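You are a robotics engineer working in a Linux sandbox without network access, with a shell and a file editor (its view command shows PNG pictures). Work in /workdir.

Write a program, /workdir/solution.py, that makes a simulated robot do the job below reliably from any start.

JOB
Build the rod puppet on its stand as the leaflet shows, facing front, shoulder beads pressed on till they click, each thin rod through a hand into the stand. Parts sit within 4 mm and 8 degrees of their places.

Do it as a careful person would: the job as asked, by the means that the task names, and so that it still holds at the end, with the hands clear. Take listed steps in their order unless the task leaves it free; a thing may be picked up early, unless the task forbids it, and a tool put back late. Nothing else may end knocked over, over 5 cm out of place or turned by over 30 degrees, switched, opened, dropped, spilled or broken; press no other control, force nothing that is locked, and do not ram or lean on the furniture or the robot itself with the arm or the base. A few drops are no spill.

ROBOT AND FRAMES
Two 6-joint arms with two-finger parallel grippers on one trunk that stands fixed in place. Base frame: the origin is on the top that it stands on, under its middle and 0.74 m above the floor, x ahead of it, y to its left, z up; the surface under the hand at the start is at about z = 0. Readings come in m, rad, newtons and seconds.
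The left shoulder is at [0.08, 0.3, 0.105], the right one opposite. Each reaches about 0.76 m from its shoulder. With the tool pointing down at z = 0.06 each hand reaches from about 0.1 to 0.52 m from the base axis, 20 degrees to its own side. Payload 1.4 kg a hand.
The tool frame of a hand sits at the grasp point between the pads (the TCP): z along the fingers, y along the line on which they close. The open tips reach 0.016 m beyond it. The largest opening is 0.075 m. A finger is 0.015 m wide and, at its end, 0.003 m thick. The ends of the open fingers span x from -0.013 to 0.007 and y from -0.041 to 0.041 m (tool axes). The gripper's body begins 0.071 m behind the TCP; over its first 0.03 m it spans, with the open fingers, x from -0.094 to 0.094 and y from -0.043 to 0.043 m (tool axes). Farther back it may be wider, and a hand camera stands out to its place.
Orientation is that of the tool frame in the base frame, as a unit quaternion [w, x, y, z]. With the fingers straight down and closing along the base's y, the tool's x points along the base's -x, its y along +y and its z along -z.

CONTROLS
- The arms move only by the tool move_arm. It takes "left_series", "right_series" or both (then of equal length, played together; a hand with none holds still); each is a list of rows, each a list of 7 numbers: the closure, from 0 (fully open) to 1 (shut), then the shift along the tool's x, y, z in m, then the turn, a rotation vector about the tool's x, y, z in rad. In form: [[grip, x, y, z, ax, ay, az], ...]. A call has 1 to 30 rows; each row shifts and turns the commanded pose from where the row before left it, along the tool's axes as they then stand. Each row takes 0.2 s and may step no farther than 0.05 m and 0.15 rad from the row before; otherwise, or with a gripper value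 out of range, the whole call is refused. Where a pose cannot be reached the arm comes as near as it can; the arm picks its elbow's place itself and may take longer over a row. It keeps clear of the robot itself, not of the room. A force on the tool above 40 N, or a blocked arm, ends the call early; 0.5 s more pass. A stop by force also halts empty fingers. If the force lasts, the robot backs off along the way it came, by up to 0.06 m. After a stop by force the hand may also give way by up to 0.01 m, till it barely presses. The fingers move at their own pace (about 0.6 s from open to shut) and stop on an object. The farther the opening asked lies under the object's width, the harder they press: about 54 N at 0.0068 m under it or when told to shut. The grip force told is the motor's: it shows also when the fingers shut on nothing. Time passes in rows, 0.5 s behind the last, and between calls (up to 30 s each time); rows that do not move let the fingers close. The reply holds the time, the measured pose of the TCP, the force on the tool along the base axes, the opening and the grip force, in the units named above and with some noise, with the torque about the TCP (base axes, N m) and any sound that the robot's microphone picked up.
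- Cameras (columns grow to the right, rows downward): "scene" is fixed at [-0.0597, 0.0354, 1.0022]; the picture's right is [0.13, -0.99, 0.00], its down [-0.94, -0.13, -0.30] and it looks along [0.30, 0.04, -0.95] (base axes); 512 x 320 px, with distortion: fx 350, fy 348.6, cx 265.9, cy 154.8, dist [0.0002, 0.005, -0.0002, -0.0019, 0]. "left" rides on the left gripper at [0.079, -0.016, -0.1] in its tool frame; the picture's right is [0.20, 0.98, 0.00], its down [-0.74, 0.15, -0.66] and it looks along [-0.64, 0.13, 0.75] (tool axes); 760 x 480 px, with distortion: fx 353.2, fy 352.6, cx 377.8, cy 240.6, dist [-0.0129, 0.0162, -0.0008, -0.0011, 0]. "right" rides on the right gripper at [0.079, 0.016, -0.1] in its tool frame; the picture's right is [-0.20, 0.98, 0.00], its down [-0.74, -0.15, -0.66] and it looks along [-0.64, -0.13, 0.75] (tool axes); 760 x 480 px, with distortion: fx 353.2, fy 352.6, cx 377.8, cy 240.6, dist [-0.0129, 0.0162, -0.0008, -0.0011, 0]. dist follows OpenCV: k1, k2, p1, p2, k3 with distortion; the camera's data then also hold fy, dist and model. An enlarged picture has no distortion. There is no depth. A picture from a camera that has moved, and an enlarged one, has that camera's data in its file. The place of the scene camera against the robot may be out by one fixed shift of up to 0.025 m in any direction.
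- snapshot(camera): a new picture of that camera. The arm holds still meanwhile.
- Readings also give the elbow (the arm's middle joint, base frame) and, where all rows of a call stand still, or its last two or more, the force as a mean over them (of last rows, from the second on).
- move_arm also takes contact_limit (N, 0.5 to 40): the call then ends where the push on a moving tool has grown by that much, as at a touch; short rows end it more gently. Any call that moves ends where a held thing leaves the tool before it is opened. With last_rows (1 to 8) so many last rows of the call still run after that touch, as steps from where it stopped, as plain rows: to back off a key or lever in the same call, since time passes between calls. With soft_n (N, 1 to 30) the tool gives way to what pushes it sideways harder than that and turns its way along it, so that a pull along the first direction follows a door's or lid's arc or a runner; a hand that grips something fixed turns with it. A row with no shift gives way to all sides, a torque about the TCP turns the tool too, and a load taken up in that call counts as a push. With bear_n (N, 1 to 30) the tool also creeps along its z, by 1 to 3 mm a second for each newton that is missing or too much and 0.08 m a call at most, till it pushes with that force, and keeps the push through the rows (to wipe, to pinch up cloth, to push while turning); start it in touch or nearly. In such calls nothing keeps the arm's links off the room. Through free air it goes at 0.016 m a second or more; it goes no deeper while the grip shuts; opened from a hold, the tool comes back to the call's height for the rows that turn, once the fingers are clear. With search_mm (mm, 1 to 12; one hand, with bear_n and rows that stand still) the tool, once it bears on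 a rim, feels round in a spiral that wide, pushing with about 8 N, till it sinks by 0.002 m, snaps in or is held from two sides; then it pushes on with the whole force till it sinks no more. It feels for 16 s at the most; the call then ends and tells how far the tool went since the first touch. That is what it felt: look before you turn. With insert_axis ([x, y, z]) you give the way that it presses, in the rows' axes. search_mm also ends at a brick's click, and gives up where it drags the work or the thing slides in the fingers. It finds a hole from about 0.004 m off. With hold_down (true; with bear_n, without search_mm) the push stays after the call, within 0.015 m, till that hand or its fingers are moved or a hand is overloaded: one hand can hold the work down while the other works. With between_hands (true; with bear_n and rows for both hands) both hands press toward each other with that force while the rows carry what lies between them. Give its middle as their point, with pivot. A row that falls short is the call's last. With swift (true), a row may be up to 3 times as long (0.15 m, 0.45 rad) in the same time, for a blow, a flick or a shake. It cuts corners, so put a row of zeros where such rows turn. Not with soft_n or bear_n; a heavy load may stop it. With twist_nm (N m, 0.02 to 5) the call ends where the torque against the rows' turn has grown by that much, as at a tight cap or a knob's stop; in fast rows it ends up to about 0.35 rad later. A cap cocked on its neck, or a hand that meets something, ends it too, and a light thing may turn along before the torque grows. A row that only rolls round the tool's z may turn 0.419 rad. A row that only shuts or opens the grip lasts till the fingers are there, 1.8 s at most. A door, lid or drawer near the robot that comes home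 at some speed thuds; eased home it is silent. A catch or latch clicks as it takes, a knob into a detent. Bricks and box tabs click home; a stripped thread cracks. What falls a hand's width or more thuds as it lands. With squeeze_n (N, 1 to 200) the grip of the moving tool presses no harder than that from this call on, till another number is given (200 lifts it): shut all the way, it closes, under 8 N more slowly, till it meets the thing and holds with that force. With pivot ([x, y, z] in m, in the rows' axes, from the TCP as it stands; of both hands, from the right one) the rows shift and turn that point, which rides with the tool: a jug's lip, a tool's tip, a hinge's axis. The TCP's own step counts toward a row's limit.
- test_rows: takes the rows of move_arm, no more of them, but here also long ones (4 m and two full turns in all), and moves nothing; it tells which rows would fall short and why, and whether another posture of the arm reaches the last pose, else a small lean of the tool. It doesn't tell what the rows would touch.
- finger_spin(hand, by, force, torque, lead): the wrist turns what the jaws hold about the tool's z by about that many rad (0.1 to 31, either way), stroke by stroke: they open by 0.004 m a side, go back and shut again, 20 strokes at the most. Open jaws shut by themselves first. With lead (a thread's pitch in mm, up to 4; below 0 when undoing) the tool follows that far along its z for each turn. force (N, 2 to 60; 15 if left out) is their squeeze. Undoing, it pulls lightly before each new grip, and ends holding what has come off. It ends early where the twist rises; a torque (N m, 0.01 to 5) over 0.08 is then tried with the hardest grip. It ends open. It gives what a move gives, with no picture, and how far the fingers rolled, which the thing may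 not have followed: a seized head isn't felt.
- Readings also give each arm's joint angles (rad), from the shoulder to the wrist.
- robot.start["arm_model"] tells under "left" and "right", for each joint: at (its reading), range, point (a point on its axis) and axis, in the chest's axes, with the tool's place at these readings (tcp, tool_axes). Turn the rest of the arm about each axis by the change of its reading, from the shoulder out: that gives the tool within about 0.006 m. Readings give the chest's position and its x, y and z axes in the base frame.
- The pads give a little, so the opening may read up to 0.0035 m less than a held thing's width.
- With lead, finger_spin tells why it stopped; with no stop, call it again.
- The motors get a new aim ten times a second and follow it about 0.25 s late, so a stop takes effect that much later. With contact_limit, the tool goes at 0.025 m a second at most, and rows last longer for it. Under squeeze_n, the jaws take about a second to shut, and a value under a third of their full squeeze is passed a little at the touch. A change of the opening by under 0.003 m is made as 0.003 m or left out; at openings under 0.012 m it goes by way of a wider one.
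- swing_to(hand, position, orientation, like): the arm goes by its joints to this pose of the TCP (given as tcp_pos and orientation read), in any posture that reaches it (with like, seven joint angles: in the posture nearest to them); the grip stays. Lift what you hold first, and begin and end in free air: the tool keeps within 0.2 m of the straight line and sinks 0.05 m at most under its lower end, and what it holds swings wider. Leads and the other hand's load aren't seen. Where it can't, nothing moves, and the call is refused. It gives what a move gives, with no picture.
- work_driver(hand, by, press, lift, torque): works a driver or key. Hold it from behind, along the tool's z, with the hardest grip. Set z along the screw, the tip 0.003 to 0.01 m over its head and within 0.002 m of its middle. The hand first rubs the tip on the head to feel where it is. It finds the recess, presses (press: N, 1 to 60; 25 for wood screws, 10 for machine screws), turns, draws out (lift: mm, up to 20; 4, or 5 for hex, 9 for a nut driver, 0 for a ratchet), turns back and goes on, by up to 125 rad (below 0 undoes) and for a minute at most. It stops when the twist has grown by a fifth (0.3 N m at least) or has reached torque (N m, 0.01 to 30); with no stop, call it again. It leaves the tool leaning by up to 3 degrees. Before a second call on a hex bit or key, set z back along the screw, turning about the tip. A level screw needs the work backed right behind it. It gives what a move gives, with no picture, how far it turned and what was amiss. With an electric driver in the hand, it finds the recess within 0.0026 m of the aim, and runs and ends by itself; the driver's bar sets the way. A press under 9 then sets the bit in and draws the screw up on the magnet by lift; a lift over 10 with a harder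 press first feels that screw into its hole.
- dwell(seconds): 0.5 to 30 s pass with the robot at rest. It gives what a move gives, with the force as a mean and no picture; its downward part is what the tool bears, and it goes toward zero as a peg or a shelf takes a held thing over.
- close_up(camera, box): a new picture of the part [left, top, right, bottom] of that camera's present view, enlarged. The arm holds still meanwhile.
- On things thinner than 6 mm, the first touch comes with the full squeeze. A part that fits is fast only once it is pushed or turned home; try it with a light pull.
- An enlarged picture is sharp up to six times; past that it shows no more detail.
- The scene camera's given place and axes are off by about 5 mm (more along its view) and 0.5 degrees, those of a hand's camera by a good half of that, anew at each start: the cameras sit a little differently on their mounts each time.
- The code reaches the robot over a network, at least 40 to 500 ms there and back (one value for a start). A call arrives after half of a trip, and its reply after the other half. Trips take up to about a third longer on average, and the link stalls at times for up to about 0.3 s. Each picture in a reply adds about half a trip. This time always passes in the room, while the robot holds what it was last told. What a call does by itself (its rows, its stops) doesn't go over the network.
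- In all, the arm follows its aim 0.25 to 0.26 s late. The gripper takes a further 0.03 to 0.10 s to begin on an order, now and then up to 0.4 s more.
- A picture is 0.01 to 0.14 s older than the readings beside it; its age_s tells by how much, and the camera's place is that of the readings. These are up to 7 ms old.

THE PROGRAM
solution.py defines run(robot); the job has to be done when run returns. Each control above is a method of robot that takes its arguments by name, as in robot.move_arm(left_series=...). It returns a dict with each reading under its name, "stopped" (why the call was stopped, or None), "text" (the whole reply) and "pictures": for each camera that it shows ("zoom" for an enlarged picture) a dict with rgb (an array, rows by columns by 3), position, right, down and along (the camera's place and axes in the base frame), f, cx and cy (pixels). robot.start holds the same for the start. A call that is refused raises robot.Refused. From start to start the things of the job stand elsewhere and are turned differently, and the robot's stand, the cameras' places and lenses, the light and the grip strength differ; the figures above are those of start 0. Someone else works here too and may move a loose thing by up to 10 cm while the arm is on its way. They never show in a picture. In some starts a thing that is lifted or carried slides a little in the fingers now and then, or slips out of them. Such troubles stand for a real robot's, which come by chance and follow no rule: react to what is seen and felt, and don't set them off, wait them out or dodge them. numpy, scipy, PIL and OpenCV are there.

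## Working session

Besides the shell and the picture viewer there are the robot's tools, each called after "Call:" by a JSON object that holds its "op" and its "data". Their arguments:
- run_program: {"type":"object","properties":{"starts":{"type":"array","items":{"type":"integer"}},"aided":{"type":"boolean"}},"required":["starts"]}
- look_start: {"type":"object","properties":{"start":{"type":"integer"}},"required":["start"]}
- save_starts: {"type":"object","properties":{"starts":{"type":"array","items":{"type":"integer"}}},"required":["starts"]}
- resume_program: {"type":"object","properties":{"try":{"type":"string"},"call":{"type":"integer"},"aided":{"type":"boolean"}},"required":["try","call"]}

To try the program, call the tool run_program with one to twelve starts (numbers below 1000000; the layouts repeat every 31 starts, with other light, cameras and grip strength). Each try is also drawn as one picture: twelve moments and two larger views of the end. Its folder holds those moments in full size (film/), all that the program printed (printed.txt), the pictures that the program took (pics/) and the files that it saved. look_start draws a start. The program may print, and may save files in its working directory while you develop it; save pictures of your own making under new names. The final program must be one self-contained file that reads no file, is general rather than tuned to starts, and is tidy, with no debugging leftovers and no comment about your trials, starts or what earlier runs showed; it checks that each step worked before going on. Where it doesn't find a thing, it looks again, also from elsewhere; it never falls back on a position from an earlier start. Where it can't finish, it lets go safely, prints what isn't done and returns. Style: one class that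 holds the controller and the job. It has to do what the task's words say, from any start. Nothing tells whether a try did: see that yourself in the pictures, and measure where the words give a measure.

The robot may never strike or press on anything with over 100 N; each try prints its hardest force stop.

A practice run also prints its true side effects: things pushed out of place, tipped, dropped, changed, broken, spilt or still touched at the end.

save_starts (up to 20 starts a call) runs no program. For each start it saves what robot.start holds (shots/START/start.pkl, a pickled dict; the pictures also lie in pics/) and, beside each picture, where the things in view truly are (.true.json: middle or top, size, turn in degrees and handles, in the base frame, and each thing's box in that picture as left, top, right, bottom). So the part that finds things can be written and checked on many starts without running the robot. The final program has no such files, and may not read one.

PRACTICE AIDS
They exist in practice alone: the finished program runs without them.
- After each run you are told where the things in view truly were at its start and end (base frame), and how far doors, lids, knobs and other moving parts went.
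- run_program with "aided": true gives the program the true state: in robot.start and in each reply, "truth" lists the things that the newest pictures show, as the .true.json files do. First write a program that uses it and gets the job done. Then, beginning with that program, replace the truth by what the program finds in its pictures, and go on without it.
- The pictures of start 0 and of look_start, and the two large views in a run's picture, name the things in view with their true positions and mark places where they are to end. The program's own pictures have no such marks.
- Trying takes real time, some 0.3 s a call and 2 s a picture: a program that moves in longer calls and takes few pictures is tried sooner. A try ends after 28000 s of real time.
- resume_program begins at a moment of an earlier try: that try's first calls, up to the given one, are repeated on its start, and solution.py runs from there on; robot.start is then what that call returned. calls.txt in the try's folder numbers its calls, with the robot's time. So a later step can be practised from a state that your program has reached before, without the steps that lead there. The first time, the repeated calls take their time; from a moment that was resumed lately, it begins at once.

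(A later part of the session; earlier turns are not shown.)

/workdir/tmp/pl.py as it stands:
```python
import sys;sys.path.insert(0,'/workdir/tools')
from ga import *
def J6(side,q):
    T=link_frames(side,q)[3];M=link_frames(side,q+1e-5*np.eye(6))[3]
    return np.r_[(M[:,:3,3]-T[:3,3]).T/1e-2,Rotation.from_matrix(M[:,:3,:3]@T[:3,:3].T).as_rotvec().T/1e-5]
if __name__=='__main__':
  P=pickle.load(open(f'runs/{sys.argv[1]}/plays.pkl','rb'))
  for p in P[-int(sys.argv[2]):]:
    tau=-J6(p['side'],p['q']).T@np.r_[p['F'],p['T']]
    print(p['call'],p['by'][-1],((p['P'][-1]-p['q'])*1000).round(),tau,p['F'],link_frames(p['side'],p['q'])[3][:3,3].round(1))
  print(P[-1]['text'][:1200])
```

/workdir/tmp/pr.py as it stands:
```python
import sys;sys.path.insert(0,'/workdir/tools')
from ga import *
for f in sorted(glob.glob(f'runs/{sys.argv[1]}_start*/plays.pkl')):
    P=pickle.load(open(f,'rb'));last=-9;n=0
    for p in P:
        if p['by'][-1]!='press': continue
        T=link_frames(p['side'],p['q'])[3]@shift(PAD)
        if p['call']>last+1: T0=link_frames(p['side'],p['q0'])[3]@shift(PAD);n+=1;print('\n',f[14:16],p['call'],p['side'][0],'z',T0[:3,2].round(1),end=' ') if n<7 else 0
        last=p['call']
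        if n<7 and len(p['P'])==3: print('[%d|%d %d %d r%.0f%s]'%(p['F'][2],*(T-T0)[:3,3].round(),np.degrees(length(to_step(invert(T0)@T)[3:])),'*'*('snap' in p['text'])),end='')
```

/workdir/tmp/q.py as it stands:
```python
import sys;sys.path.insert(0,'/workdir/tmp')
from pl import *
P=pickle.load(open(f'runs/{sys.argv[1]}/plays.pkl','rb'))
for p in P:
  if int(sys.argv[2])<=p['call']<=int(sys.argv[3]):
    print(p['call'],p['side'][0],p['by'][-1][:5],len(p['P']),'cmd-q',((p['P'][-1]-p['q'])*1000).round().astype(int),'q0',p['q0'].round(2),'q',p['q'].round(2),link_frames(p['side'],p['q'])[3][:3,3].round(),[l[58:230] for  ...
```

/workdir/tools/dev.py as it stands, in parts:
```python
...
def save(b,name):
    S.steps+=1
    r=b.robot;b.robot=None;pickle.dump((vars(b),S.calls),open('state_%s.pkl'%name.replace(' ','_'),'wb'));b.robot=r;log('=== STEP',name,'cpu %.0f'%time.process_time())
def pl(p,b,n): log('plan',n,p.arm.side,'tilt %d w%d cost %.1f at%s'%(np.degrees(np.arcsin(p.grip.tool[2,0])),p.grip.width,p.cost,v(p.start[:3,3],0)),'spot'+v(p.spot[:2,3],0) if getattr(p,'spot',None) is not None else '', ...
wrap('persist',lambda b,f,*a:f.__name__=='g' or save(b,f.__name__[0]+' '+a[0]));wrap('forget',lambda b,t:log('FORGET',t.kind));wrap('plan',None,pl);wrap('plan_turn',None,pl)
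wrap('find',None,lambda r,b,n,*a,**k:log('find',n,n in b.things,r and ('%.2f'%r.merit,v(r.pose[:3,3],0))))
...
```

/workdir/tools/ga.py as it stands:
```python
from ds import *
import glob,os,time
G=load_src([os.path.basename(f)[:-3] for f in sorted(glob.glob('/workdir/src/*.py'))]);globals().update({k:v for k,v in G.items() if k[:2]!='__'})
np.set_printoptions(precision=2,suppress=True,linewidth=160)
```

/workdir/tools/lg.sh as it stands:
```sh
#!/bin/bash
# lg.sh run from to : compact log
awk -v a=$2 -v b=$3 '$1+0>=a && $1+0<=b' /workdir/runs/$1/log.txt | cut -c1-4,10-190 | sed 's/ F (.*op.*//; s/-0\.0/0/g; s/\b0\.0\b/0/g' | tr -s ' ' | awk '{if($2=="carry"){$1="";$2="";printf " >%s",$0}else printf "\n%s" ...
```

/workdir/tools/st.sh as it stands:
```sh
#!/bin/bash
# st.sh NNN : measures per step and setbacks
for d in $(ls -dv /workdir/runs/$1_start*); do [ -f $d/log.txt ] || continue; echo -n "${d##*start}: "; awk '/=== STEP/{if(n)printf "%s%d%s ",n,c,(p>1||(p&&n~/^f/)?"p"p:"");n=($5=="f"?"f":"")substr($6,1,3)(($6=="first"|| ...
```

Call:
{"op": "run_program", "data": {"starts": [2,4,6,7,8,9,10,11,12,13,14,34], "aided": true}}

```text
start 2: the program ran to its end; ended at 742 s after 355 calls; force stops 0; side effects: none; picture: runs/019_start2/film.png
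truly, at the start (base frame, m): thick main rod middle [0.349, -0.426, 0.101], turned -93.0 degrees; batik puppet skirt middle [0.462, -0.041, 0.039], turned 58.0 degrees; red sash ring middle [0.108, -0.129, 0.007], turned 180.0 degrees; green puppet torso middle [0.379, 0.084, 0.027], turned 42.0 degrees; white-faced puppet head middle [0.246, 0.227, 0.036], turned -52.0 degrees; gold puppet crown middle [0.339, 0.177, 0.021], turned -7.0 degrees; red-cuffed puppet arm middle [0.15, -0.35, 0.054], turned -105.0 degrees; thin hand rod middle [0.345, -0.504, 0.07], turned -93.0 degrees; blue-cuffed puppet arm middle [0.126, -0.438, 0.054], turned -106.0 degrees; red shoulder bead middle [0.121, -0.592, 0.008], turned -29.0 degrees; red shoulder bead middle [0.237, -0.584, 0.008], turned -133.0 degrees; arm holder middle [0.147, -0.397, 0.042], turned -106.0 degrees; rod holder middle [0.34, -0.501, 0.013], turned -93.0 degrees; folded yellow t-shirt middle [0.374, 0.649, 0.031], turned -98.0 degrees; folded yellow t-shirt middle [0.382, 0.649, 0.01], turned -101.0 degrees
truly, at the end (base frame, m): thick main rod middle [0.346, -0.195, 0.101], turned -89.0 degrees; green puppet torso middle [0.346, -0.195, 0.145], turned -101.0 degrees; blue collar middle [0.204, 0.017, 0.006], turned -155.0 degrees; white-faced puppet head middle [0.246, 0.227, 0.036], turned -52.0 degrees; gold puppet crown middle [0.339, 0.177, 0.021], turned -7.0 degrees; red-cuffed puppet arm middle [0.331, -0.156, 0.133], turned -101.0 degrees; thin hand rod middle [0.345, -0.504, 0.07], turned -93.0 degrees; blue-cuffed puppet arm middle [0.125, -0.439, 0.054], turned -106.0 degrees; thin hand rod middle [0.342, -0.573, 0.07], turned -93.0 degrees; red shoulder bead middle [0.121, -0.592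, 0.008], turned -29.0 degrees; red shoulder bead middle [0.237, -0.584, 0.008], turned -133.0 degrees; arm holder middle [0.147, -0.397, 0.042], turned -105.0 degrees; rod holder middle [0.34, -0.501, 0.013], turned -93.0 degrees; folded yellow t-shirt middle [0.374, 0.649, 0.031], turned -98.0 degrees
['red arm'] Setback('no arm can take the blue arm')

start 4: the program ran to its end; ended at 1442 s after 838 calls; force stops 0; side effects: none; picture: runs/019_start4/film.png
truly, at the start (base frame, m): thick main rod middle [0.381, -0.271, 0.101], turned -90.0 degrees; red sash ring middle [0.122, 0.047, 0.007], turned 10.0 degrees; green puppet torso middle [0.257, 0.388, 0.027], turned -61.0 degrees; blue collar middle [0.172, -0.04, 0.006], turned -71.0 degrees; white-faced puppet head middle [0.226, 0.03, 0.036], turned -48.0 degrees; gold puppet crown middle [0.493, 0.196, 0.021], turned -71.0 degrees; red-cuffed puppet arm middle [0.222, -0.274, 0.054], turned -86.0 degrees; thin hand rod middle [0.382, -0.349, 0.07], turned -90.0 degrees; blue-cuffed puppet arm middle [0.229, -0.366, 0.054], turned -86.0 degrees; thin hand rod middle [0.383, -0.419, 0.07], turned -90.0 degrees; rod holder middle [0.377, -0.346, 0.013], turned -90.0 degrees; arm holder middle [0.235, -0.32, 0.042], turned -86.0 degrees; red paint tin middle [0.604, -0.459, 0.025], turned -99.0 degrees; puppet leaflet middle [0.621, -0.097, 0.133], turned -99.0 degrees; white paint tin middle [0.568, -0.52, 0.025], turned -59.0 degrees
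truly, at the end (base frame, m): batik puppet skirt middle [0.346, -0.053, 0.065], turned 87.0 degrees; red sash ring middle [0.346, -0.053, 0.111], turned -61.0 degrees; green puppet torso middle [0.345, -0.053, 0.144], turned -99.0 degrees; blue collar middle [0.345, -0.053, 0.174], turned -59.0 degrees; white-faced puppet head middle [0.347, -0.054, 0.216], turned -99.0 degrees; gold puppet crown middle [0.345, -0.053, 0.261], turned -101.0 degrees; red-cuffed puppet arm middle [0.33, -0.013, 0.133], turned -103.0 degrees; thin hand rod middle [0.309, -0.005, 0.07], turned -70.0 degrees; blue-cuffed puppet arm middle [0.318, -0.085, 0.133], turned -98.0 degrees; thin hand rod middle [0.295, -0.085, 0.07], turned -28.0 degrees; red shoulder bead middle [0.341, -0.082, 0.171], turned 88.0 degrees; puppet leaflet middle [0.621, -0.097, 0.133], turned -99.0 degrees; rod holder middle [0.377, -0.346, 0.013], turned -90.0 degrees; arm holder middle [0.236, -0.32, 0.042], turned -86.0 degrees
['second thin rod'] IndexError('tuple index out of range')

start 6: the program ran to its end; ended at 773 s after 449 calls; force stops 0; side effects: puppet bead1 is still touched; picture: runs/019_start6/film.png
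truly, at the start (base frame, m): thick main rod middle [0.442, -0.16, 0.101], turned -103.0 degrees; batik puppet skirt middle [0.493, 0.208, 0.039], turned 153.0 degrees; red sash ring middle [0.229, 0.12, 0.007], turned 173.0 degrees; green puppet torso middle [0.551, 0.404, 0.027], turned -101.0 degrees; blue collar middle [0.404, 0.412, 0.006], turned 107.0 degrees; white-faced puppet head middle [0.459, 0.304, 0.036], turned -13.0 degrees; gold puppet crown middle [0.321, 0.276, 0.021], turned 8.0 degrees; red-cuffed puppet arm middle [0.146, -0.097, 0.054], turned -62.0 degrees; thin hand rod middle [0.425, -0.236, 0.07], turned -103.0 degrees; blue-cuffed puppet arm middle [0.188, -0.179, 0.054], turned -63.0 degrees; thin hand rod middle [0.409, -0.298, 0.07], turned -103.0 degrees; rod holder middle [0.42, -0.232, 0.013], turned -103.0 degrees; white paint tin middle [0.604, -0.414, 0.025], turned -59.0 degrees; red paint tin middle [0.639, -0.353, 0.025], turned -99.0 degrees; arm holder middle [0.175, -0.134, 0.042], turned -62.0 degrees; puppet leaflet middle [0.656, 0.009, 0.133], turned -99.0 degrees
truly, at the end (base frame, m): thick main rod middle [0.377, 0.064, 0.121], turned -62.0 degrees; batik puppet skirt middle [0.376, 0.063, 0.065], turned 134.0 degrees; red sash ring middle [0.377, 0.064, 0.111], turned -103.0 degrees; green puppet torso middle [0.377, 0.065, 0.158], turned -91.0 degrees; blue collar middle [0.404, 0.412, 0.006], turned 107.0 degrees; white-faced puppet head middle [0.459, 0.304, 0.036], turned -13.0 degrees; gold puppet crown middle [0.321, 0.276, 0.021], turned 8.0 degrees; red-cuffed puppet arm middle [0.357, 0.102, 0.146], turned -95.0 degrees; thin hand rod middle [0.425, -0.236, 0.07], turned -103.0 degrees; blue-cuffed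 puppet arm middle [0.356, 0.027, 0.148], turned -85.0 degrees; thin hand rod middle [0.409, -0.298, 0.07], turned -103.0 degrees; red shoulder bead middle [0.378, 0.094, 0.184], turned -130.0 degrees; red shoulder bead middle [0.377, 0.036, 0.185], turned -77.0 degrees; puppet leaflet middle [0.656, 0.009, 0.133], turned -99.0 degrees; arm holder middle [0.175, -0.134, 0.042], turned -62.0 degrees; rod holder middle [0.421, -0.232, 0.013], turned -103.0 degrees
['first bead'] Setback('the torso is not seen')

start 7: the program ran to its end; ended at 1342 s after 736 calls; force stops 0; side effects: none; picture: runs/019_start7/film.png
truly, at the start (base frame, m): thick main rod middle [0.412, -0.214, 0.101], turned -115.0 degrees; batik puppet skirt middle [0.392, 0.186, 0.039], turned -54.0 degrees; red sash ring middle [0.202, 0.312, 0.007], turned 126.0 degrees; green puppet torso middle [0.485, 0.353, 0.027], turned 44.0 degrees; blue collar middle [0.273, 0.36, 0.006], turned 137.0 degrees; white-faced puppet head middle [0.323, 0.464, 0.036], turned -127.0 degrees; gold puppet crown middle [0.296, 0.227, 0.021], turned -95.0 degrees; red-cuffed puppet arm middle [0.117, -0.146, 0.054], turned -65.0 degrees; thin hand rod middle [0.379, -0.285, 0.07], turned -115.0 degrees; blue-cuffed puppet arm middle [0.156, -0.23, 0.054], turned -65.0 degrees; thin hand rod middle [0.35, -0.348, 0.07], turned -115.0 degrees; rod holder middle [0.376, -0.28, 0.013], turned -115.0 degrees; red paint tin middle [0.604, -0.388, 0.025], turned -99.0 degrees; white paint tin middle [0.568, -0.449, 0.025], turned -59.0 degrees; arm holder middle [0.145, -0.184, 0.042], turned -65.0 degrees; puppet leaflet middle [0.621, -0.026, 0.133], turned -99.0 degrees
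truly, at the end (base frame, m): batik puppet skirt middle [0.345, 0.018, 0.065], turned -47.0 degrees; red sash ring middle [0.345, 0.018, 0.111], turned 152.0 degrees; green puppet torso middle [0.345, 0.018, 0.144], turned -98.0 degrees; blue collar middle [0.346, 0.019, 0.174], turned 139.0 degrees; white-faced puppet head middle [0.349, 0.018, 0.216], turned -98.0 degrees; gold puppet crown middle [0.346, 0.018, 0.261], turned -64.0 degrees; red-cuffed puppet arm middle [0.33, 0.058, 0.133], turned -102.0 degrees; thin hand rod middle [0.308, 0.066, 0.07], turned -80.0 degrees; blue-cuffed puppet arm middle [0.319, -0.015, 0.132], turned -97.0 degrees; thin hand rod middle [0.296, -0.015, 0.07], turned -59.0 degrees; red shoulder bead middle [0.341, -0.011, 0.171], turned -145.0 degrees; red shoulder bead middle [0.35, 0.047, 0.171], turned -148.0 degrees; puppet leaflet middle [0.621, -0.026, 0.133], turned -99.0 degrees; arm holder middle [0.145, -0.183, 0.042], turned -65.0 degrees; rod holder middle [0.376, -0.28, 0.013], turned -115.0 degrees
['second thin rod'] IndexError('tuple index out of range')

start 8: the program ran to its end; ended at 1322 s after 839 calls; force stops 0; side effects: none; picture: runs/019_start8/film.png
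truly, at the start (base frame, m): thick main rod middle [0.454, -0.16, 0.101], turned -130.0 degrees; batik puppet skirt middle [0.362, 0.204, 0.039], turned 63.0 degrees; red sash ring middle [0.294, 0.29, 0.007], turned -8.0 degrees; green puppet torso middle [0.178, 0.423, 0.027], turned 67.0 degrees; blue collar middle [0.49, 0.289, 0.006], turned 69.0 degrees; white-faced puppet head middle [0.236, 0.19, 0.036], turned -101.0 degrees; gold puppet crown middle [0.529, 0.484, 0.021], turned -121.0 degrees; red-cuffed puppet arm middle [0.16, -0.111, 0.054], turned -75.0 degrees; thin hand rod middle [0.405, -0.22, 0.07], turned -130.0 degrees; blue-cuffed puppet arm middle [0.183, -0.2, 0.054], turned -76.0 degrees; thin hand rod middle [0.36, -0.274, 0.07], turned -130.0 degrees; red shoulder bead middle [0.269, -0.246, 0.008], turned -103.0 degrees; red shoulder bead middle [0.238, -0.372, 0.008], turned -140.0 degrees; rod holder middle [0.402, -0.215, 0.013], turned -130.0 degrees; white paint tin middle [0.604, -0.414, 0.025], turned -59.0 degrees; red paint tin middle [0.639, -0.353, 0.025], turned -99.0 degrees
truly, at the end (base frame, m): batik puppet skirt middle [0.381, 0.053, 0.065], turned 82.0 degrees; red sash ring middle [0.381, 0.053, 0.111], turned 18.0 degrees; green puppet torso middle [0.381, 0.054, 0.144], turned -97.0 degrees; blue collar middle [0.38, 0.053, 0.174], turned 31.0 degrees; white-faced puppet head middle [0.383, 0.053, 0.216], turned -97.0 degrees; gold puppet crown middle [0.38, 0.053, 0.261], turned -180.0 degrees; red-cuffed puppet arm middle [0.364, 0.094, 0.133], turned -102.0 degrees; thin hand rod middle [0.343, 0.101, 0.07], turned -120.0 degrees; blue-cuffed puppet arm middle [0.354, 0.021, 0.133], turned -97.0 degrees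; thin hand rod middle [0.331, 0.021, 0.07], turned -90.0 degrees; red shoulder bead middle [0.384, 0.083, 0.171], turned -93.0 degrees; arm holder middle [0.178, -0.154, 0.042], turned -75.0 degrees; rod holder middle [0.402, -0.215, 0.013], turned -130.0 degrees; puppet leaflet middle [0.656, 0.009, 0.133], turned -99.0 degrees
['second thin rod'] IndexError('tuple index out of range')

start 9: the program ran to its end; ended at 1494 s after 902 calls; force stops 0; side effects: none; picture: runs/019_start9/film.png
truly, at the start (base frame, m): thick main rod middle [0.511, -0.246, 0.101], turned -57.0 degrees; batik puppet skirt middle [0.252, 0.134, 0.039], turned 11.0 degrees; red sash ring middle [0.001, 0.149, 0.007], turned 91.0 degrees; green puppet torso middle [0.215, -0.205, 0.027], turned -23.0 degrees; blue collar middle [0.129, -0.115, 0.006], turned -30.0 degrees; white-faced puppet head middle [0.115, 0.02, 0.036], turned -112.0 degrees; gold puppet crown middle [0.179, 0.195, 0.021], turned -97.0 degrees; red-cuffed puppet arm middle [0.289, -0.4, 0.054], turned -22.0 degrees; thin hand rod middle [0.553, -0.311, 0.07], turned -57.0 degrees; blue-cuffed puppet arm middle [0.374, -0.435, 0.054], turned -22.0 degrees; thin hand rod middle [0.591, -0.369, 0.07], turned -57.0 degrees; red shoulder bead middle [0.456, -0.524, 0.008], turned 28.0 degrees; red shoulder bead middle [0.472, -0.486, 0.008], turned 41.0 degrees; arm holder middle [0.335, -0.409, 0.042], turned -22.0 degrees; rod holder middle [0.547, -0.311, 0.013], turned -57.0 degrees; puppet leaflet middle [0.558, 0.02, 0.133], turned -54.0 degrees
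truly, at the end (base frame, m): thick main rod middle [0.331, -0.142, 0.101], turned -45.0 degrees; batik puppet skirt middle [0.331, -0.142, 0.065], turned -62.0 degrees; red sash ring middle [0.331, -0.142, 0.111], turned 74.0 degrees; green puppet torso middle [0.331, -0.143, 0.144], turned -53.0 degrees; blue collar middle [0.331, -0.142, 0.174], turned -153.0 degrees; white-faced puppet head middle [0.334, -0.141, 0.216], turned -58.0 degrees; gold puppet crown middle [0.331, -0.143, 0.261], turned -164.0 degrees; red-cuffed puppet arm middle [0.292, -0.125, 0.132], turned -58.0 degrees; thin hand rod middle [0.271, -0.134, 0.07], turned -34.0 degrees; blue-cuffed puppet arm middle [0.335, -0.185, 0.133], turned -52.0 degrees; thin hand rod middle [0.318, -0.201, 0.07], turned -3.0 degrees; red shoulder bead middle [0.314, -0.119, 0.171], turned 35.0 degrees; red shoulder bead middle [0.348, -0.166, 0.171], turned 59.0 degrees; arm holder middle [0.335, -0.409, 0.042], turned -22.0 degrees; rod holder middle [0.548, -0.311, 0.013], turned -57.0 degrees; puppet leaflet middle [0.558, 0.02, 0.133], turned -54.0 degrees
['second thin rod'] IndexError('tuple index out of range')

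start 10: the program ran to its end; ended at 1254 s after 708 calls; force stops 0; side effects: none; picture: runs/019_start10/film.png
truly, at the start (base frame, m): thick main rod middle [0.383, -0.278, 0.101], turned -100.0 degrees; batik puppet skirt middle [0.3, 0.109, 0.039], turned -116.0 degrees; red sash ring middle [0.202, 0.209, 0.007], turned -11.0 degrees; green puppet torso middle [0.581, 0.351, 0.027], turned 94.0 degrees; blue collar middle [0.443, 0.175, 0.006], turned 165.0 degrees; white-faced puppet head middle [0.192, -0.033, 0.036], turned -131.0 degrees; gold puppet crown middle [0.461, 0.328, 0.021], turned -31.0 degrees; red-cuffed puppet arm middle [0.25, -0.25, 0.054], turned -91.0 degrees; thin hand rod middle [0.37, -0.354, 0.07], turned -100.0 degrees; blue-cuffed puppet arm middle [0.249, -0.342, 0.054], turned -91.0 degrees; thin hand rod middle [0.358, -0.423, 0.07], turned -100.0 degrees; red shoulder bead middle [0.108, -0.483, 0.008], turned 84.0 degrees; rod holder middle [0.365, -0.351, 0.013], turned -100.0 degrees; arm holder middle [0.259, -0.296, 0.042], turned -91.0 degrees; red paint tin middle [0.604, -0.459, 0.025], turned -99.0 degrees; puppet leaflet middle [0.621, -0.097, 0.133], turned -99.0 degrees
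truly, at the end (base frame, m): batik puppet skirt middle [0.345, -0.053, 0.065], turned -177.0 degrees; red sash ring middle [0.345, -0.053, 0.111], turned 26.0 degrees; green puppet torso middle [0.345, -0.053, 0.144], turned -99.0 degrees; blue collar middle [0.345, -0.053, 0.174], turned 135.0 degrees; white-faced puppet head middle [0.347, -0.054, 0.216], turned -100.0 degrees; gold puppet crown middle [0.344, -0.054, 0.261], turned -89.0 degrees; red-cuffed puppet arm middle [0.33, -0.013, 0.133], turned -103.0 degrees; thin hand rod middle [0.308, -0.005, 0.07], turned -89.0 degrees; blue-cuffed puppet arm middle [0.318, -0.085, 0.132], turned -99.0 degrees; thin hand rod middle [0.296, -0.085, 0.07], turned -39.0 degrees; red shoulder bead middle [0.341, -0.082, 0.171], turned -53.0 degrees; red shoulder bead middle [0.35, -0.025, 0.171], turned 153.0 degrees; puppet leaflet middle [0.621, -0.097, 0.133], turned -99.0 degrees; arm holder middle [0.26, -0.296, 0.042], turned -91.0 degrees; rod holder middle [0.366, -0.351, 0.013], turned -100.0 degrees
['second thin rod'] IndexError('tuple index out of range')

start 11: the program ran to its end; ended at 1128 s after 571 calls; force stops 0; side effects: none; picture: runs/019_start11/film.png
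truly, at the start (base frame, m): thick main rod middle [0.377, -0.11, 0.101], turned -100.0 degrees; batik puppet skirt middle [0.177, 0.141, 0.039], turned 168.0 degrees; red sash ring middle [0.252, 0.388, 0.007], turned -16.0 degrees; green puppet torso middle [0.543, 0.432, 0.027], turned -168.0 degrees; blue collar middle [0.44, 0.505, 0.006], turned -54.0 degrees; white-faced puppet head middle [0.376, 0.35, 0.036], turned -40.0 degrees; gold puppet crown middle [0.268, 0.545, 0.021], turned 3.0 degrees; red-cuffed puppet arm middle [0.179, -0.094, 0.054], turned -87.0 degrees; thin hand rod middle [0.363, -0.187, 0.07], turned -101.0 degrees; blue-cuffed puppet arm middle [0.183, -0.186, 0.054], turned -88.0 degrees; thin hand rod middle [0.35, -0.256, 0.07], turned -101.0 degrees; rod holder middle [0.358, -0.183, 0.013], turned -100.0 degrees; white paint tin middle [0.568, -0.379, 0.025], turned -59.0 degrees; red paint tin middle [0.604, -0.318, 0.025], turned -99.0 degrees; arm holder middle [0.19, -0.139, 0.042], turned -87.0 degrees; puppet leaflet middle [0.621, 0.044, 0.133], turned -99.0 degrees
truly, at the end (base frame, m): batik puppet skirt middle [0.345, 0.09, 0.065], turned 171.0 degrees; red sash ring middle [0.345, 0.09, 0.111], turned -1.0 degrees; green puppet torso middle [0.345, 0.09, 0.145], turned -97.0 degrees; blue collar middle [0.44, 0.505, 0.006], turned -54.0 degrees; white-faced puppet head middle [0.376, 0.35, 0.036], turned -40.0 degrees; gold puppet crown middle [0.268, 0.545, 0.021], turned 3.0 degrees; red-cuffed puppet arm middle [0.328, 0.129, 0.133], turned -101.0 degrees; thin hand rod middle [0.363, -0.187, 0.07], turned -101.0 degrees; blue-cuffed puppet arm middle [0.319, 0.057, 0.133], turned -97.0 degrees; thin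 hand rod middle [0.35, -0.256, 0.07], turned -101.0 degrees; red shoulder bead middle [0.131, -0.229, 0.008], turned 109.0 degrees; arm holder middle [0.19, -0.139, 0.042], turned -88.0 degrees; rod holder middle [0.358, -0.183, 0.013], turned -100.0 degrees; white paint tin middle [0.568, -0.379, 0.025], turned -59.0 degrees
['first bead'] Setback('the left arm was stopped')

start 12: the program ran to its end; ended at 1515 s after 825 calls; force stops 0; side effects: none; picture: runs/019_start12/film.png
truly, at the start (base frame, m): thick main rod middle [0.409, -0.11, 0.101], turned -113.0 degrees; batik puppet skirt middle [0.54, 0.395, 0.039], turned -41.0 degrees; red sash ring middle [0.451, 0.224, 0.007], turned 119.0 degrees; green puppet torso middle [0.19, 0.123, 0.027], turned -46.0 degrees; blue collar middle [0.321, 0.515, 0.006], turned 178.0 degrees; white-faced puppet head middle [0.208, 0.537, 0.036], turned 145.0 degrees; gold puppet crown middle [0.287, 0.256, 0.021], turned 3.0 degrees; red-cuffed puppet arm middle [0.21, -0.114, 0.054], turned -119.0 degrees; thin hand rod middle [0.379, -0.181, 0.07], turned -113.0 degrees; blue-cuffed puppet arm middle [0.165, -0.194, 0.054], turned -120.0 degrees; thin hand rod middle [0.351, -0.245, 0.07], turned -113.0 degrees; red shoulder bead middle [0.173, -0.293, 0.008], turned -133.0 degrees; red shoulder bead middle [0.25, -0.283, 0.008], turned -111.0 degrees; rod holder middle [0.375, -0.177, 0.013], turned -113.0 degrees; white paint tin middle [0.568, -0.379, 0.025], turned -59.0 degrees; red paint tin middle [0.604, -0.318, 0.025], turned -99.0 degrees
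truly, at the end (base frame, m): batik puppet skirt middle [0.346, 0.09, 0.065], turned -52.0 degrees; red sash ring middle [0.346, 0.089, 0.111], turned 90.0 degrees; green puppet torso middle [0.346, 0.089, 0.144], turned -97.0 degrees; blue collar middle [0.346, 0.089, 0.174], turned 90.0 degrees; white-faced puppet head middle [0.348, 0.088, 0.216], turned -99.0 degrees; gold puppet crown middle [0.346, 0.089, 0.261], turned -88.0 degrees; red-cuffed puppet arm middle [0.33, 0.129, 0.133], turned -102.0 degrees; thin hand rod middle [0.309, 0.136, 0.07], turned -89.0 degrees; blue-cuffed puppet arm middle [0.32, 0.057, 0.133], turned -99.0 degrees; thin hand rod middle [0.297, 0.057, 0.07], turned -80.0 degrees; red shoulder bead middle [0.35, 0.117, 0.171], turned -58.0 degrees; red shoulder bead middle [0.343, 0.06, 0.171], turned -131.0 degrees; rod holder middle [0.375, -0.176, 0.013], turned -113.0 degrees; arm holder middle [0.196, -0.159, 0.042], turned -120.0 degrees; puppet leaflet middle [0.621, 0.044, 0.133], turned -99.0 degrees; red paint tin middle [0.604, -0.318, 0.025], turned -99.0 degrees
['second thin rod'] IndexError('tuple index out of range')

start 13: the program ran to its end; ended at 966 s after 432 calls; force stops 0; side effects: puppet arm1 is still touched; picture: runs/019_start13/film.png
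truly, at the start (base frame, m): thick main rod middle [0.389, -0.198, 0.101], turned -96.0 degrees; batik puppet skirt middle [0.318, 0.193, 0.039], turned 135.0 degrees; red sash ring middle [0.137, 0.0, 0.007], turned -120.0 degrees; green puppet torso middle [0.208, 0.047, 0.027], turned 67.0 degrees; white-faced puppet head middle [0.408, 0.363, 0.036], turned -65.0 degrees; gold puppet crown middle [0.46, 0.205, 0.021], turned -69.0 degrees; red-cuffed puppet arm middle [0.14, -0.158, 0.054], turned -67.0 degrees; thin hand rod middle [0.382, -0.275, 0.07], turned -96.0 degrees; blue-cuffed puppet arm middle [0.175, -0.243, 0.054], turned -68.0 degrees; thin hand rod middle [0.375, -0.345, 0.07], turned -96.0 degrees; red shoulder bead middle [0.186, -0.34, 0.008], turned 101.0 degrees; red shoulder bead middle [0.215, -0.31, 0.008], turned -148.0 degrees; rod holder middle [0.377, -0.272, 0.013], turned -96.0 degrees; red paint tin middle [0.604, -0.388, 0.025], turned -99.0 degrees; arm holder middle [0.166, -0.197, 0.042], turned -68.0 degrees; puppet leaflet middle [0.621, -0.026, 0.133], turned -99.0 degrees
truly, at the end (base frame, m): thick main rod middle [0.346, 0.018, 0.101], turned -55.0 degrees; batik puppet skirt middle [0.346, 0.019, 0.065], turned 159.0 degrees; red sash ring middle [0.345, 0.019, 0.111], turned -111.0 degrees; green puppet torso middle [0.346, 0.018, 0.145], turned -101.0 degrees; blue collar middle [0.286, 0.385, 0.006], turned 17.0 degrees; white-faced puppet head middle [0.408, 0.363, 0.036], turned -65.0 degrees; gold puppet crown middle [0.46, 0.205, 0.021], turned -69.0 degrees; red-cuffed puppet arm middle [0.332, 0.057, 0.132], turned -101.0 degrees; thin hand rod middle [0.382, -0.275, 0.07], turned -96.0 degrees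; blue-cuffed puppet arm middle [0.176, -0.246, 0.097], turned -68.0 degrees; thin hand rod middle [0.376, -0.345, 0.07], turned -96.0 degrees; red shoulder bead middle [0.186, -0.34, 0.008], turned 101.0 degrees; red shoulder bead middle [0.215, -0.31, 0.008], turned -148.0 degrees; arm holder middle [0.166, -0.196, 0.042], turned -68.0 degrees; rod holder middle [0.377, -0.272, 0.013], turned -96.0 degrees; white paint tin middle [0.568, -0.449, 0.025], turned -59.0 degrees
['red arm'] NoWay('the left arm finds no clear way')

start 14: the program ran to its end; ended at 1342 s after 798 calls; force stops 0; side effects: none; picture: runs/019_start14/film.png
truly, at the start (base frame, m): thick main rod middle [0.407, -0.205, 0.101], turned -122.0 degrees; batik puppet skirt middle [0.171, 0.381, 0.039], turned 121.0 degrees; red sash ring middle [0.189, 0.127, 0.007], turned 172.0 degrees; green puppet torso middle [0.573, 0.329, 0.027], turned 45.0 degrees; blue collar middle [0.236, 0.215, 0.006], turned -115.0 degrees; white-faced puppet head middle [0.44, 0.242, 0.036], turned -139.0 degrees; gold puppet crown middle [0.341, 0.232, 0.021], turned -168.0 degrees; red-cuffed puppet arm middle [0.156, -0.085, 0.054], turned -102.0 degrees; thin hand rod middle [0.365, -0.271, 0.07], turned -122.0 degrees; blue-cuffed puppet arm middle [0.136, -0.175, 0.054], turned -103.0 degrees; thin hand rod middle [0.328, -0.33, 0.07], turned -122.0 degrees; rod holder middle [0.362, -0.266, 0.013], turned -122.0 degrees; red paint tin middle [0.604, -0.388, 0.025], turned -99.0 degrees; white paint tin middle [0.568, -0.449, 0.025], turned -59.0 degrees; arm holder middle [0.155, -0.132, 0.042], turned -102.0 degrees; puppet leaflet middle [0.621, -0.026, 0.133], turned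 -99.0 degrees
truly, at the end (base frame, m): batik puppet skirt middle [0.345, 0.018, 0.065], turned -40.0 degrees; red sash ring middle [0.345, 0.018, 0.111], turned -130.0 degrees; green puppet torso middle [0.346, 0.018, 0.144], turned -102.0 degrees; blue collar middle [0.346, 0.018, 0.174], turned -75.0 degrees; white-faced puppet head middle [0.348, 0.017, 0.216], turned -100.0 degrees; gold puppet crown middle [0.346, 0.017, 0.261], turned 113.0 degrees; red-cuffed puppet arm middle [0.331, 0.058, 0.133], turned -103.0 degrees; thin hand rod middle [0.309, 0.066, 0.07], turned -80.0 degrees; blue-cuffed puppet arm middle [0.317, -0.014, 0.133], turned -97.0 degrees; thin hand rod middle [0.295, -0.015, 0.07], turned -69.0 degrees; red shoulder bead middle [0.351, 0.047, 0.171], turned 68.0 degrees; arm holder middle [0.156, -0.131, 0.042], turned -102.0 degrees; rod holder middle [0.362, -0.266, 0.013], turned -122.0 degrees; puppet leaflet middle [0.621, -0.026, 0.133], turned -99.0 degrees
['second thin rod'] IndexError('tuple index out of range')

start 34: the program ran to its end; ended at 1234 s after 697 calls; force stops 0; side effects: none; picture: runs/019_start34/film.png
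truly, at the start (base frame, m): thick main rod middle [0.427, -0.06, 0.101], turned -99.0 degrees; batik puppet skirt middle [0.442, 0.297, 0.039], turned 144.0 degrees; red sash ring middle [0.259, 0.256, 0.007], turned 62.0 degrees; green puppet torso middle [0.466, 0.526, 0.027], turned -64.0 degrees; blue collar middle [0.236, 0.172, 0.006], turned 169.0 degrees; white-faced puppet head middle [0.35, 0.237, 0.036], turned 156.0 degrees; gold puppet crown middle [0.277, 0.494, 0.021], turned -99.0 degrees; red-cuffed puppet arm middle [0.248, -0.023, 0.054], turned -89.0 degrees; thin hand rod middle [0.415, -0.137, 0.07], turned -99.0 degrees; blue-cuffed puppet arm middle [0.249, -0.115, 0.054], turned -90.0 degrees; thin hand rod middle [0.404, -0.206, 0.07], turned -99.0 degrees; red shoulder bead middle [0.215, -0.189, 0.008], turned 66.0 degrees; red shoulder bead middle [0.312, -0.246, 0.008], turned 105.0 degrees; rod holder middle [0.41, -0.133, 0.013], turned -99.0 degrees; white paint tin middle [0.604, -0.343, 0.025], turned -59.0 degrees; red paint tin middle [0.639, -0.282, 0.025], turned -99.0 degrees
truly, at the end (base frame, m): batik puppet skirt middle [0.381, 0.125, 0.065], turned 165.0 degrees; red sash ring middle [0.381, 0.125, 0.111], turned -8.0 degrees; green puppet torso middle [0.381, 0.125, 0.144], turned -98.0 degrees; blue collar middle [0.381, 0.125, 0.174], turned 100.0 degrees; white-faced puppet head middle [0.383, 0.125, 0.216], turned -98.0 degrees; gold puppet crown middle [0.38, 0.125, 0.261], turned 152.0 degrees; red-cuffed puppet arm middle [0.365, 0.165, 0.133], turned -103.0 degrees; thin hand rod middle [0.343, 0.173, 0.07], turned -79.0 degrees; blue-cuffed puppet arm middle [0.354, 0.092, 0.133], turned -97.0 degrees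; thin hand rod middle [0.331, 0.091, 0.07], turned -79.0 degrees; red shoulder bead middle [0.385, 0.153, 0.171], turned 114.0 degrees; red shoulder bead middle [0.377, 0.096, 0.171], turned 87.0 degrees; rod holder middle [0.41, -0.133, 0.013], turned -99.0 degrees; arm holder middle [0.258, -0.068, 0.042], turned -89.0 degrees; puppet leaflet middle [0.656, 0.08, 0.133], turned -99.0 degrees; red paint tin middle [0.639, -0.282, 0.025], turned -99.0 degrees
['second thin rod'] IndexError('tuple index out of range')
```

```bash
cd /workdir; sed -i "s/save(b,f.__name__\[0\]+' '+a\[0\])/save(b,f.__name__[0]+' '+(a or ['end'])[0])/" tools/dev.py; sed -i "s/pickle.dump((vars(b),S.calls),open('state_%s.pkl'%name.replace(' ','_'),'wb'))/f='state_%s.pkl'%name.replace(' ','_');pickle.dump((vars(b),S.calls),open(f+'2'*os.path.exists(f),'wb'))/" tools/dev.py; sed -i 's/\$5=="f"?"f"/$5=="s"?"f"/; s/(p>1||(p&&n~\/^f\/)/(p>1||(p\&\&!c)/' tools/st.sh; tools/st.sh 019 7
```

```text
2: mai2 ski4 sas2 tor3p2 red1 blu0 p0
 348 SETBACK plan Setback no arm can take the blue arm
 349 SETBACK plan Setback no arm can take the blue arm
 350 SETBACK plan Setback no arm can take the blue arm
 352 SETBACK plan Setback no arm can take the blue arm
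 353 SETBACK plan Setback no arm can take the blue arm
 354 SETBACK plan Setback no arm can take the blue arm
 355 SETBACK plan Setback no arm can take the blue arm
4: mai2 ski5 sas2 tor2 red3 blu2p2 1b3p2 2b2 ftor0p1 col2 hea2 cro2 ftor0 1t5 2t4 1t0 2t0 hea0 cro0 p0
  76 FORGET torso
 838 ERROR [('clear_hands', 2185)] IndexError('tuple index out of range')
6: mai3 ski2 sas2 tor2 red2 blu2 1b2 2b6 p1
 409 STOPPED stopped in row 3 (right hand): the arm was blocked; the commanded pose is now the measured one
 409 SETBACK press Setback the right arm was stopped
 419 SETBACK measure Setback the torso is not seen
 425 SETBACK measure Setback the torso is not seen
 429 SETBACK measure Setback the torso is not seen
 436 SETBACK measure Setback the torso is not seen
 442 SETBACK measure Setback the torso is not seen
7: mai2 ski7 sas2 tor2 red2 blu2 1b3 2b2 ftor0p1 col2 hea3 cro2 ftor0 1t4 2t5 1t0 2t0 hea0 cro0 p0
 736 ERROR [('clear_hands', 2185)] IndexError('tuple index out of range')
8: mai2 ski2 sas2 tor2p2 red2 blu3 1b3 2b5 ftor0p1 col2 hea2 cro3 ftor0 1t5p2 2t4 1t0 2t0 hea0 cro0 p0
 199 SETBACK pick Missing the sash is not where it was
 199 FORGET sash
 509 STOPPED stopped in row 3 (right hand): the arm was blocked; the commanded pose is now the measured one
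 509 SETBACK press Setback the right arm was stopped
 839 ERROR [('clear_hands', 2185)] IndexError('tuple index out of range')
9: mai3 ski7 sas2p2 tor2 red2 blu3 1b2 2b3 ftor0p1 col2 hea2 cro2 ftor0 1t4 2t4 1t0 2t0 hea0 cro0 p0
 247 SETBACK pick Missing the sash is not where it was
 247 FORGET sash
 266 SETBACK pick Missing the sash is not where it was
 266 FORGET sash
 285 SETBACK pick Missing the sash is not where it was
 285 FORGET sash
 308 SETBACK pick Missing the sash is not where it was
10: mai2 ski2 sas2 tor2p2 red3 blu2 1b2 2b2 ftor0p1 col2 hea2 cro2 ftor0 1t4 2t4 1t0 2t0 hea0 cro0 p0
 708 ERROR [('clear_hands', 2185)] IndexError('tuple index out of range')
11: mai4 ski9 sas2 tor1p2 red3 blu3 1b2 2b0 p0
 510 TEXT left hand out of reach, approached as far as the arm can: row 3 (row 3: the arm would meet the robot's body; short 
 510 SETBACK pick Setback the left arm was stopped
 521 TEXT left hand out of reach, approached as far as the arm can: row 3 (row 3: the arm would meet the robot's body; short 
 521 SETBACK pick Setback the left arm was stopped
 531 TEXT left hand out of reach, approached as far as the arm can: row 3 (row 3: the arm would meet the robot's body; short 
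 531 SETBACK pick Setback the left arm was stopped
 541 TEXT left hand out of reach, approached as far as the arm can: row 3 (row 3: the arm would meet the robot's body; short 
12: mai3 ski2 sas2 tor2 red2 blu2 1b2p2 2b2 ftor0 col2 hea3p2 cro2 ftor0p1 1t4 2t4 1t0 2t0 hea0p1 cro0 1t0 2t0p1 hea0 cro0 1t0 2t0 hea0 cro0 p0
 825 ERROR [('clear_hands', 2185)] IndexError('tuple index out of range')
13: mai2 ski10 sas2 tor2p2 red2 blu0 p1
 432 SETBACK persist NoWay the left arm finds no clear way
 432 ERROR [('build', 2172), ('persist', 2159), ('add_part', 2135), ('mount', 2051), ('travel', 1392)] NoWay('the left arm fi
14: mai2 ski7p2 sas2 tor2 red2 blu2 1b2 2b3 ftor0 col2 hea2 cro3 ftor0 1t5 2t4 1t0 2t0 hea0 cro0 p0
 798 ERROR [('clear_hands', 2185)] IndexError('tuple index out of range')
34: mai2 ski2 sas2 tor2 red2 blu2 1b2 2b3 ftor0 col2 hea2 cro2 ftor0 1t7 2t4 1t0 2t0 hea0 cro0 p0
 697 ERROR [('clear_hands', 2185)] IndexError('tuple index out of range')
```

```bash
cd /workdir && tools/lg.sh 019_start6 378 420 | cut -c1-300; python tmp/pr.py 019 | sed 's/ r[0-9]//g' | cut -c1-200; echo; python tmp/q.py 019_start11 505 545 | grep reach | cut -c1-220; grep plan runs/019_start11/log.txt | tail -7
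```

```text
 381 fit r bead s76/81 d(-0.1 0.1 0) r(0 0 0)
 384 picked op 12.5 off (-0.1 0 0.5)
 388 fit r bead s76/49 d(-0.2 -0.5 0.6) r(-0.4 0.2 0)
 394 fit rll torso s41/709 d(-0.1 0 -0.2) r(0.1 -0.4 -0.1)
 394 fit rll torso s55/496 d(-0.8 -1.2 0.3) r(0.3 -0.2 -0.1) bead s69/84 d(4.2 2.9 0.6) r(-0.4 -0.1 0)
 394 fit rll torso s56/494 d(-0.7 -1.2 0.3) r(0.2 -0.3 -0.1) bead s69/85 d(4.3 3.0 0.6) r(-0.4 -0.1 0)
 394 measured (6.5 3.6 20.5) tilt (-0.6 -0.1) (-0.3 -0.2) > 8.0 (1.2 -1.0 9.9)
 397 fit rl torso s43/510 d(0.1 -0.1 -0.1) r(0 0.6 -0.4)
 397 fit rl torso s56/374 d(0 -0.4 0.1) r(0.1 -0.1 0.2) bead s80/92 d(-1.2 0.5 -1.2) r(0.1 -0.3 0)
 397 measured (0.1 -0.1 8.6) tilt (-0.5 -1.0) (-0.2 -0.1) > 3.0 (-0.1 -0.5 2.7) > -2.0 (0.7 0 -1.9) > -5.4 (0 -0.3 -4.6)
 409 STOPPED stopped in row 3 (right hand): the arm was blocked; the commanded pose is now the measured one
 409 TEXT heard: snap
 409 SETBACK press Setback the right arm was stopped
 412 fit r bead s85/48 d(0.1 0.5 0.7) r(2.7 -2.3 0)
 416 align right (5.2 -3.0 2.6)
 416 align left (-5.5 -3.4 -4.9)
 416 fit rl torso s15/520 d(-1.1 -0.2 -0.2) r(-1.4 -0.9 -7.1)
 416 align left (5.2 3.1 -3.9)
 416 fit rl torso s21/339 d(0.3 1.4 0.4) r(0.5 0 -0.4) bead s51/89 d(-0.3 -1.7 0) r(3.6 -1.5 0.1)
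 416 fit rl torso s19/359 d(0 0.4 0) r(0 0 -0.5) bead s45/100 d(5.5 5.2 -3.4) r(-3.3 2.2 -0.1)
 416 fit rl torso s19/361 d(0 -0.1 0) r(0 0 -0.7) bead s47/84 d(1.3 0.3 0.7) r(6.7 -2.8 0.2)
 416 measured (-1.9 -4.2 17.1) tilt (-0.5 0.5) (0 -0.5) > 8.0 (-1.2 -1.3 6.0)
 419 align right (5.6 -3.0 3.3)
 419 fit rl torso s14/487 d(0 0 0) r(0.2 -0.1 15.7)
 419 fit rl torso s13/315 d(-0.6 0.4 0) r(0 0.1 0.9) bead s47/79 d(5.2 -1.3 2.4) r(0.8 -0.4 0)
 419 fit rl torso s15/303 d(-0.7 0.2 -0.1) r(0 0.1 0.2) bead s47/82 d(5.6 -0.4 2.6) r(3.8 -2.1 0.1)
 419 fit rl torso s13/335 d(-0.6 0.2 -0.1) r(-0.2 0.1 0.9) bead s46/80 d(5.3 -1.2 2.5) r(3.2 -1.8 0.1)
 419 SETBACK measure Setback the torso is not seen

 10 385 r z [ 0.3  0.5 -0.8] [4|-1 -1 -2][8|-1 -2 -4][12|-2 -2 -6][15|-1 -2 -7*]
 10 428 r z [ 0.3  0.3 -0.9] [5|-1 -3 -4][9|-3 -3 -5][14|-4 -4 -6][15|-5 -5 -8][19|-7 -6 -10][22|-6 -6 -14][27|-7 -7 -15][30|-8 -8 -15][34|-8 -9 -16*]
 11 491 r z [ 0.2  0.6 -0.7] [4|-1 -2 -4][7|-2 -2 -6][14|-2 -3 -8][15|-3 -3 -10*]
 12 384 l z [ 0.2 -0.5 -0.8] [3|-2 2 -4][7|-3 2 -6][11|-4 4 -7][13|-5 5 -8][18|-5 5 -10][20|-7 6 -14][23|-7 7 -16][28|-8 8 -17][33|-9 11 -19*]
 12 432 r z [ 0.4  0.4 -0.8] [2|-1 -2 -2][9|-2 -3 -4][13|-3 -5 -5*]
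 14 467 r z [ 0.3  0.5 -0.8] [4|-1 -1 -4][8|-1 -2 -6][13|-2 -2 -8][16|-3 -1 -9*]
 14 519 r z [ 0.4  0.4 -0.8] [5|-2 -2 -5][9|-3 -3 -6][13|-5 -5 -8][12|-5 -6 -9][18|-6 -7 -13][23|-6 -8 -16][27|-7 -8 -17][31|-8 -9 -18][33|-8 -12 -20*]
 34 347 l z [ 0.6 -0.2 -0.8] [4|-4 2 -4][9|-5 2 -6][12|-6 3 -7][16|-7 3 -10*]
 34 403 r z [ 0.4  0.5 -0.8] [10|-2 -1 -4][10|-3 -2 -6][11|-4 -4 -8][15|-5 -4 -10][20|-6 -5 -14*]
 4/ 500 r z [ 0.3  0.4 -0.9] [5|-1 0 -4][7|-2 -1 -5][11|-3 -1 -6][16|-3 -1 -7][17|-3 -1 -10*]
 4/ 544 r z [ 0.4  0.3 -0.9] [4|-2 -2 -3][7|-3 -3 -5][10|-5 -4 -7][15|-5 -5 -8][19|-7 -6 -11][21|-8 -6 -15][25|-9 -8 -16][26|-16 -17 -19*]
 6/ 360 r z [ 0.2  0.7 -0.7] [7|-1 -1 -2][10|-1 -2 -4][12|-1 -3 -6][16|-1 -3 -7][22|-1 -4 -11*]
 6/ 401 r z [ 0.4  0.4 -0.8] [6|-2 -3 -5][9|-4 -4 -6][13|-6 -6 -8][16|-6 -7 -10][20|-7 -8 -13][24|-7 -8 -18][27|-7 -9 -19][31|-8 -10 -19][3|-9 -10 -9*]
 7/ 388 r z [ 0.3  0.5 -0.8] [3|-1 -1 -3][8|-2 -2 -5][13|-3 -3 -6][14|-3 -2 -8*]
 7/ 430 r z [ 0.5  0.3 -0.8] [5|-1 -1 -4][8|-3 -2 -6][13|-4 -4 -7][16|-5 -5 -9][19|-6 -5 -14][21|-6 -6 -16][26|-7 -7 -16*]
 8/ 459 r z [ 0.2  0.6 -0.7] [4|-2 -3 -5][9|-2 -4 -6][14|-1 -4 -8][17|-2 -5 -12*]
 8/ 501 r z [ 0.4  0.3 -0.9] [5|-1 -2 -3][11|-2 -4 -5][11|-4 -5 -6][18|-5 -7 -9][20|-5 -8 -12][25|-5 -8 -15][28|-6 -10 -16][31|-6 -10 -16][3|-5 -6 -5]
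 8/ 524 r z [ 0.2  0.5 -0.9] [3|-2 -3 -3][8|-3 -5 -5][12|-4 -6 -6][19|-4 -6 -8*]
 9/ 563 r z [ 0.6  0.  -0.8] [6|-1 0 -2][9|-3 0 -3][14|-5 1 -4][17|-4 0 -8*]
 9/ 624 r z [ 0.5 -0.4 -0.8] [4|-2 1 -4][8|-2 1 -4][11|-2 0 -5][15|-2 -1 -6*]

 505  975 plan second bead left tilt -48 w14 cost 7.2 at(146 -231 -0)  (0.00)
 515  997 plan second bead left tilt -48 w14 cost 11.2 at(146 -233 -0)  (0.00)
 525 1020 plan second bead left tilt -48 w14 cost 15.2 at(145 -235 -0)  (0.00)
 535 1044 plan second bead left tilt -48 w14 cost 19.2 at(145 -235 -0)  (0.00)
 545 1067 plan second bead left tilt -48 w14 cost 23.2 at(145 -235 -0)  (0.00)
 555 1090 plan second bead left tilt -48 w14 cost 27.2 at(145 -235 -0)  (0.00)
 565 1114 plan second bead left tilt -48 w14 cost 31.2 at(145 -235 0)  (0.00)
```

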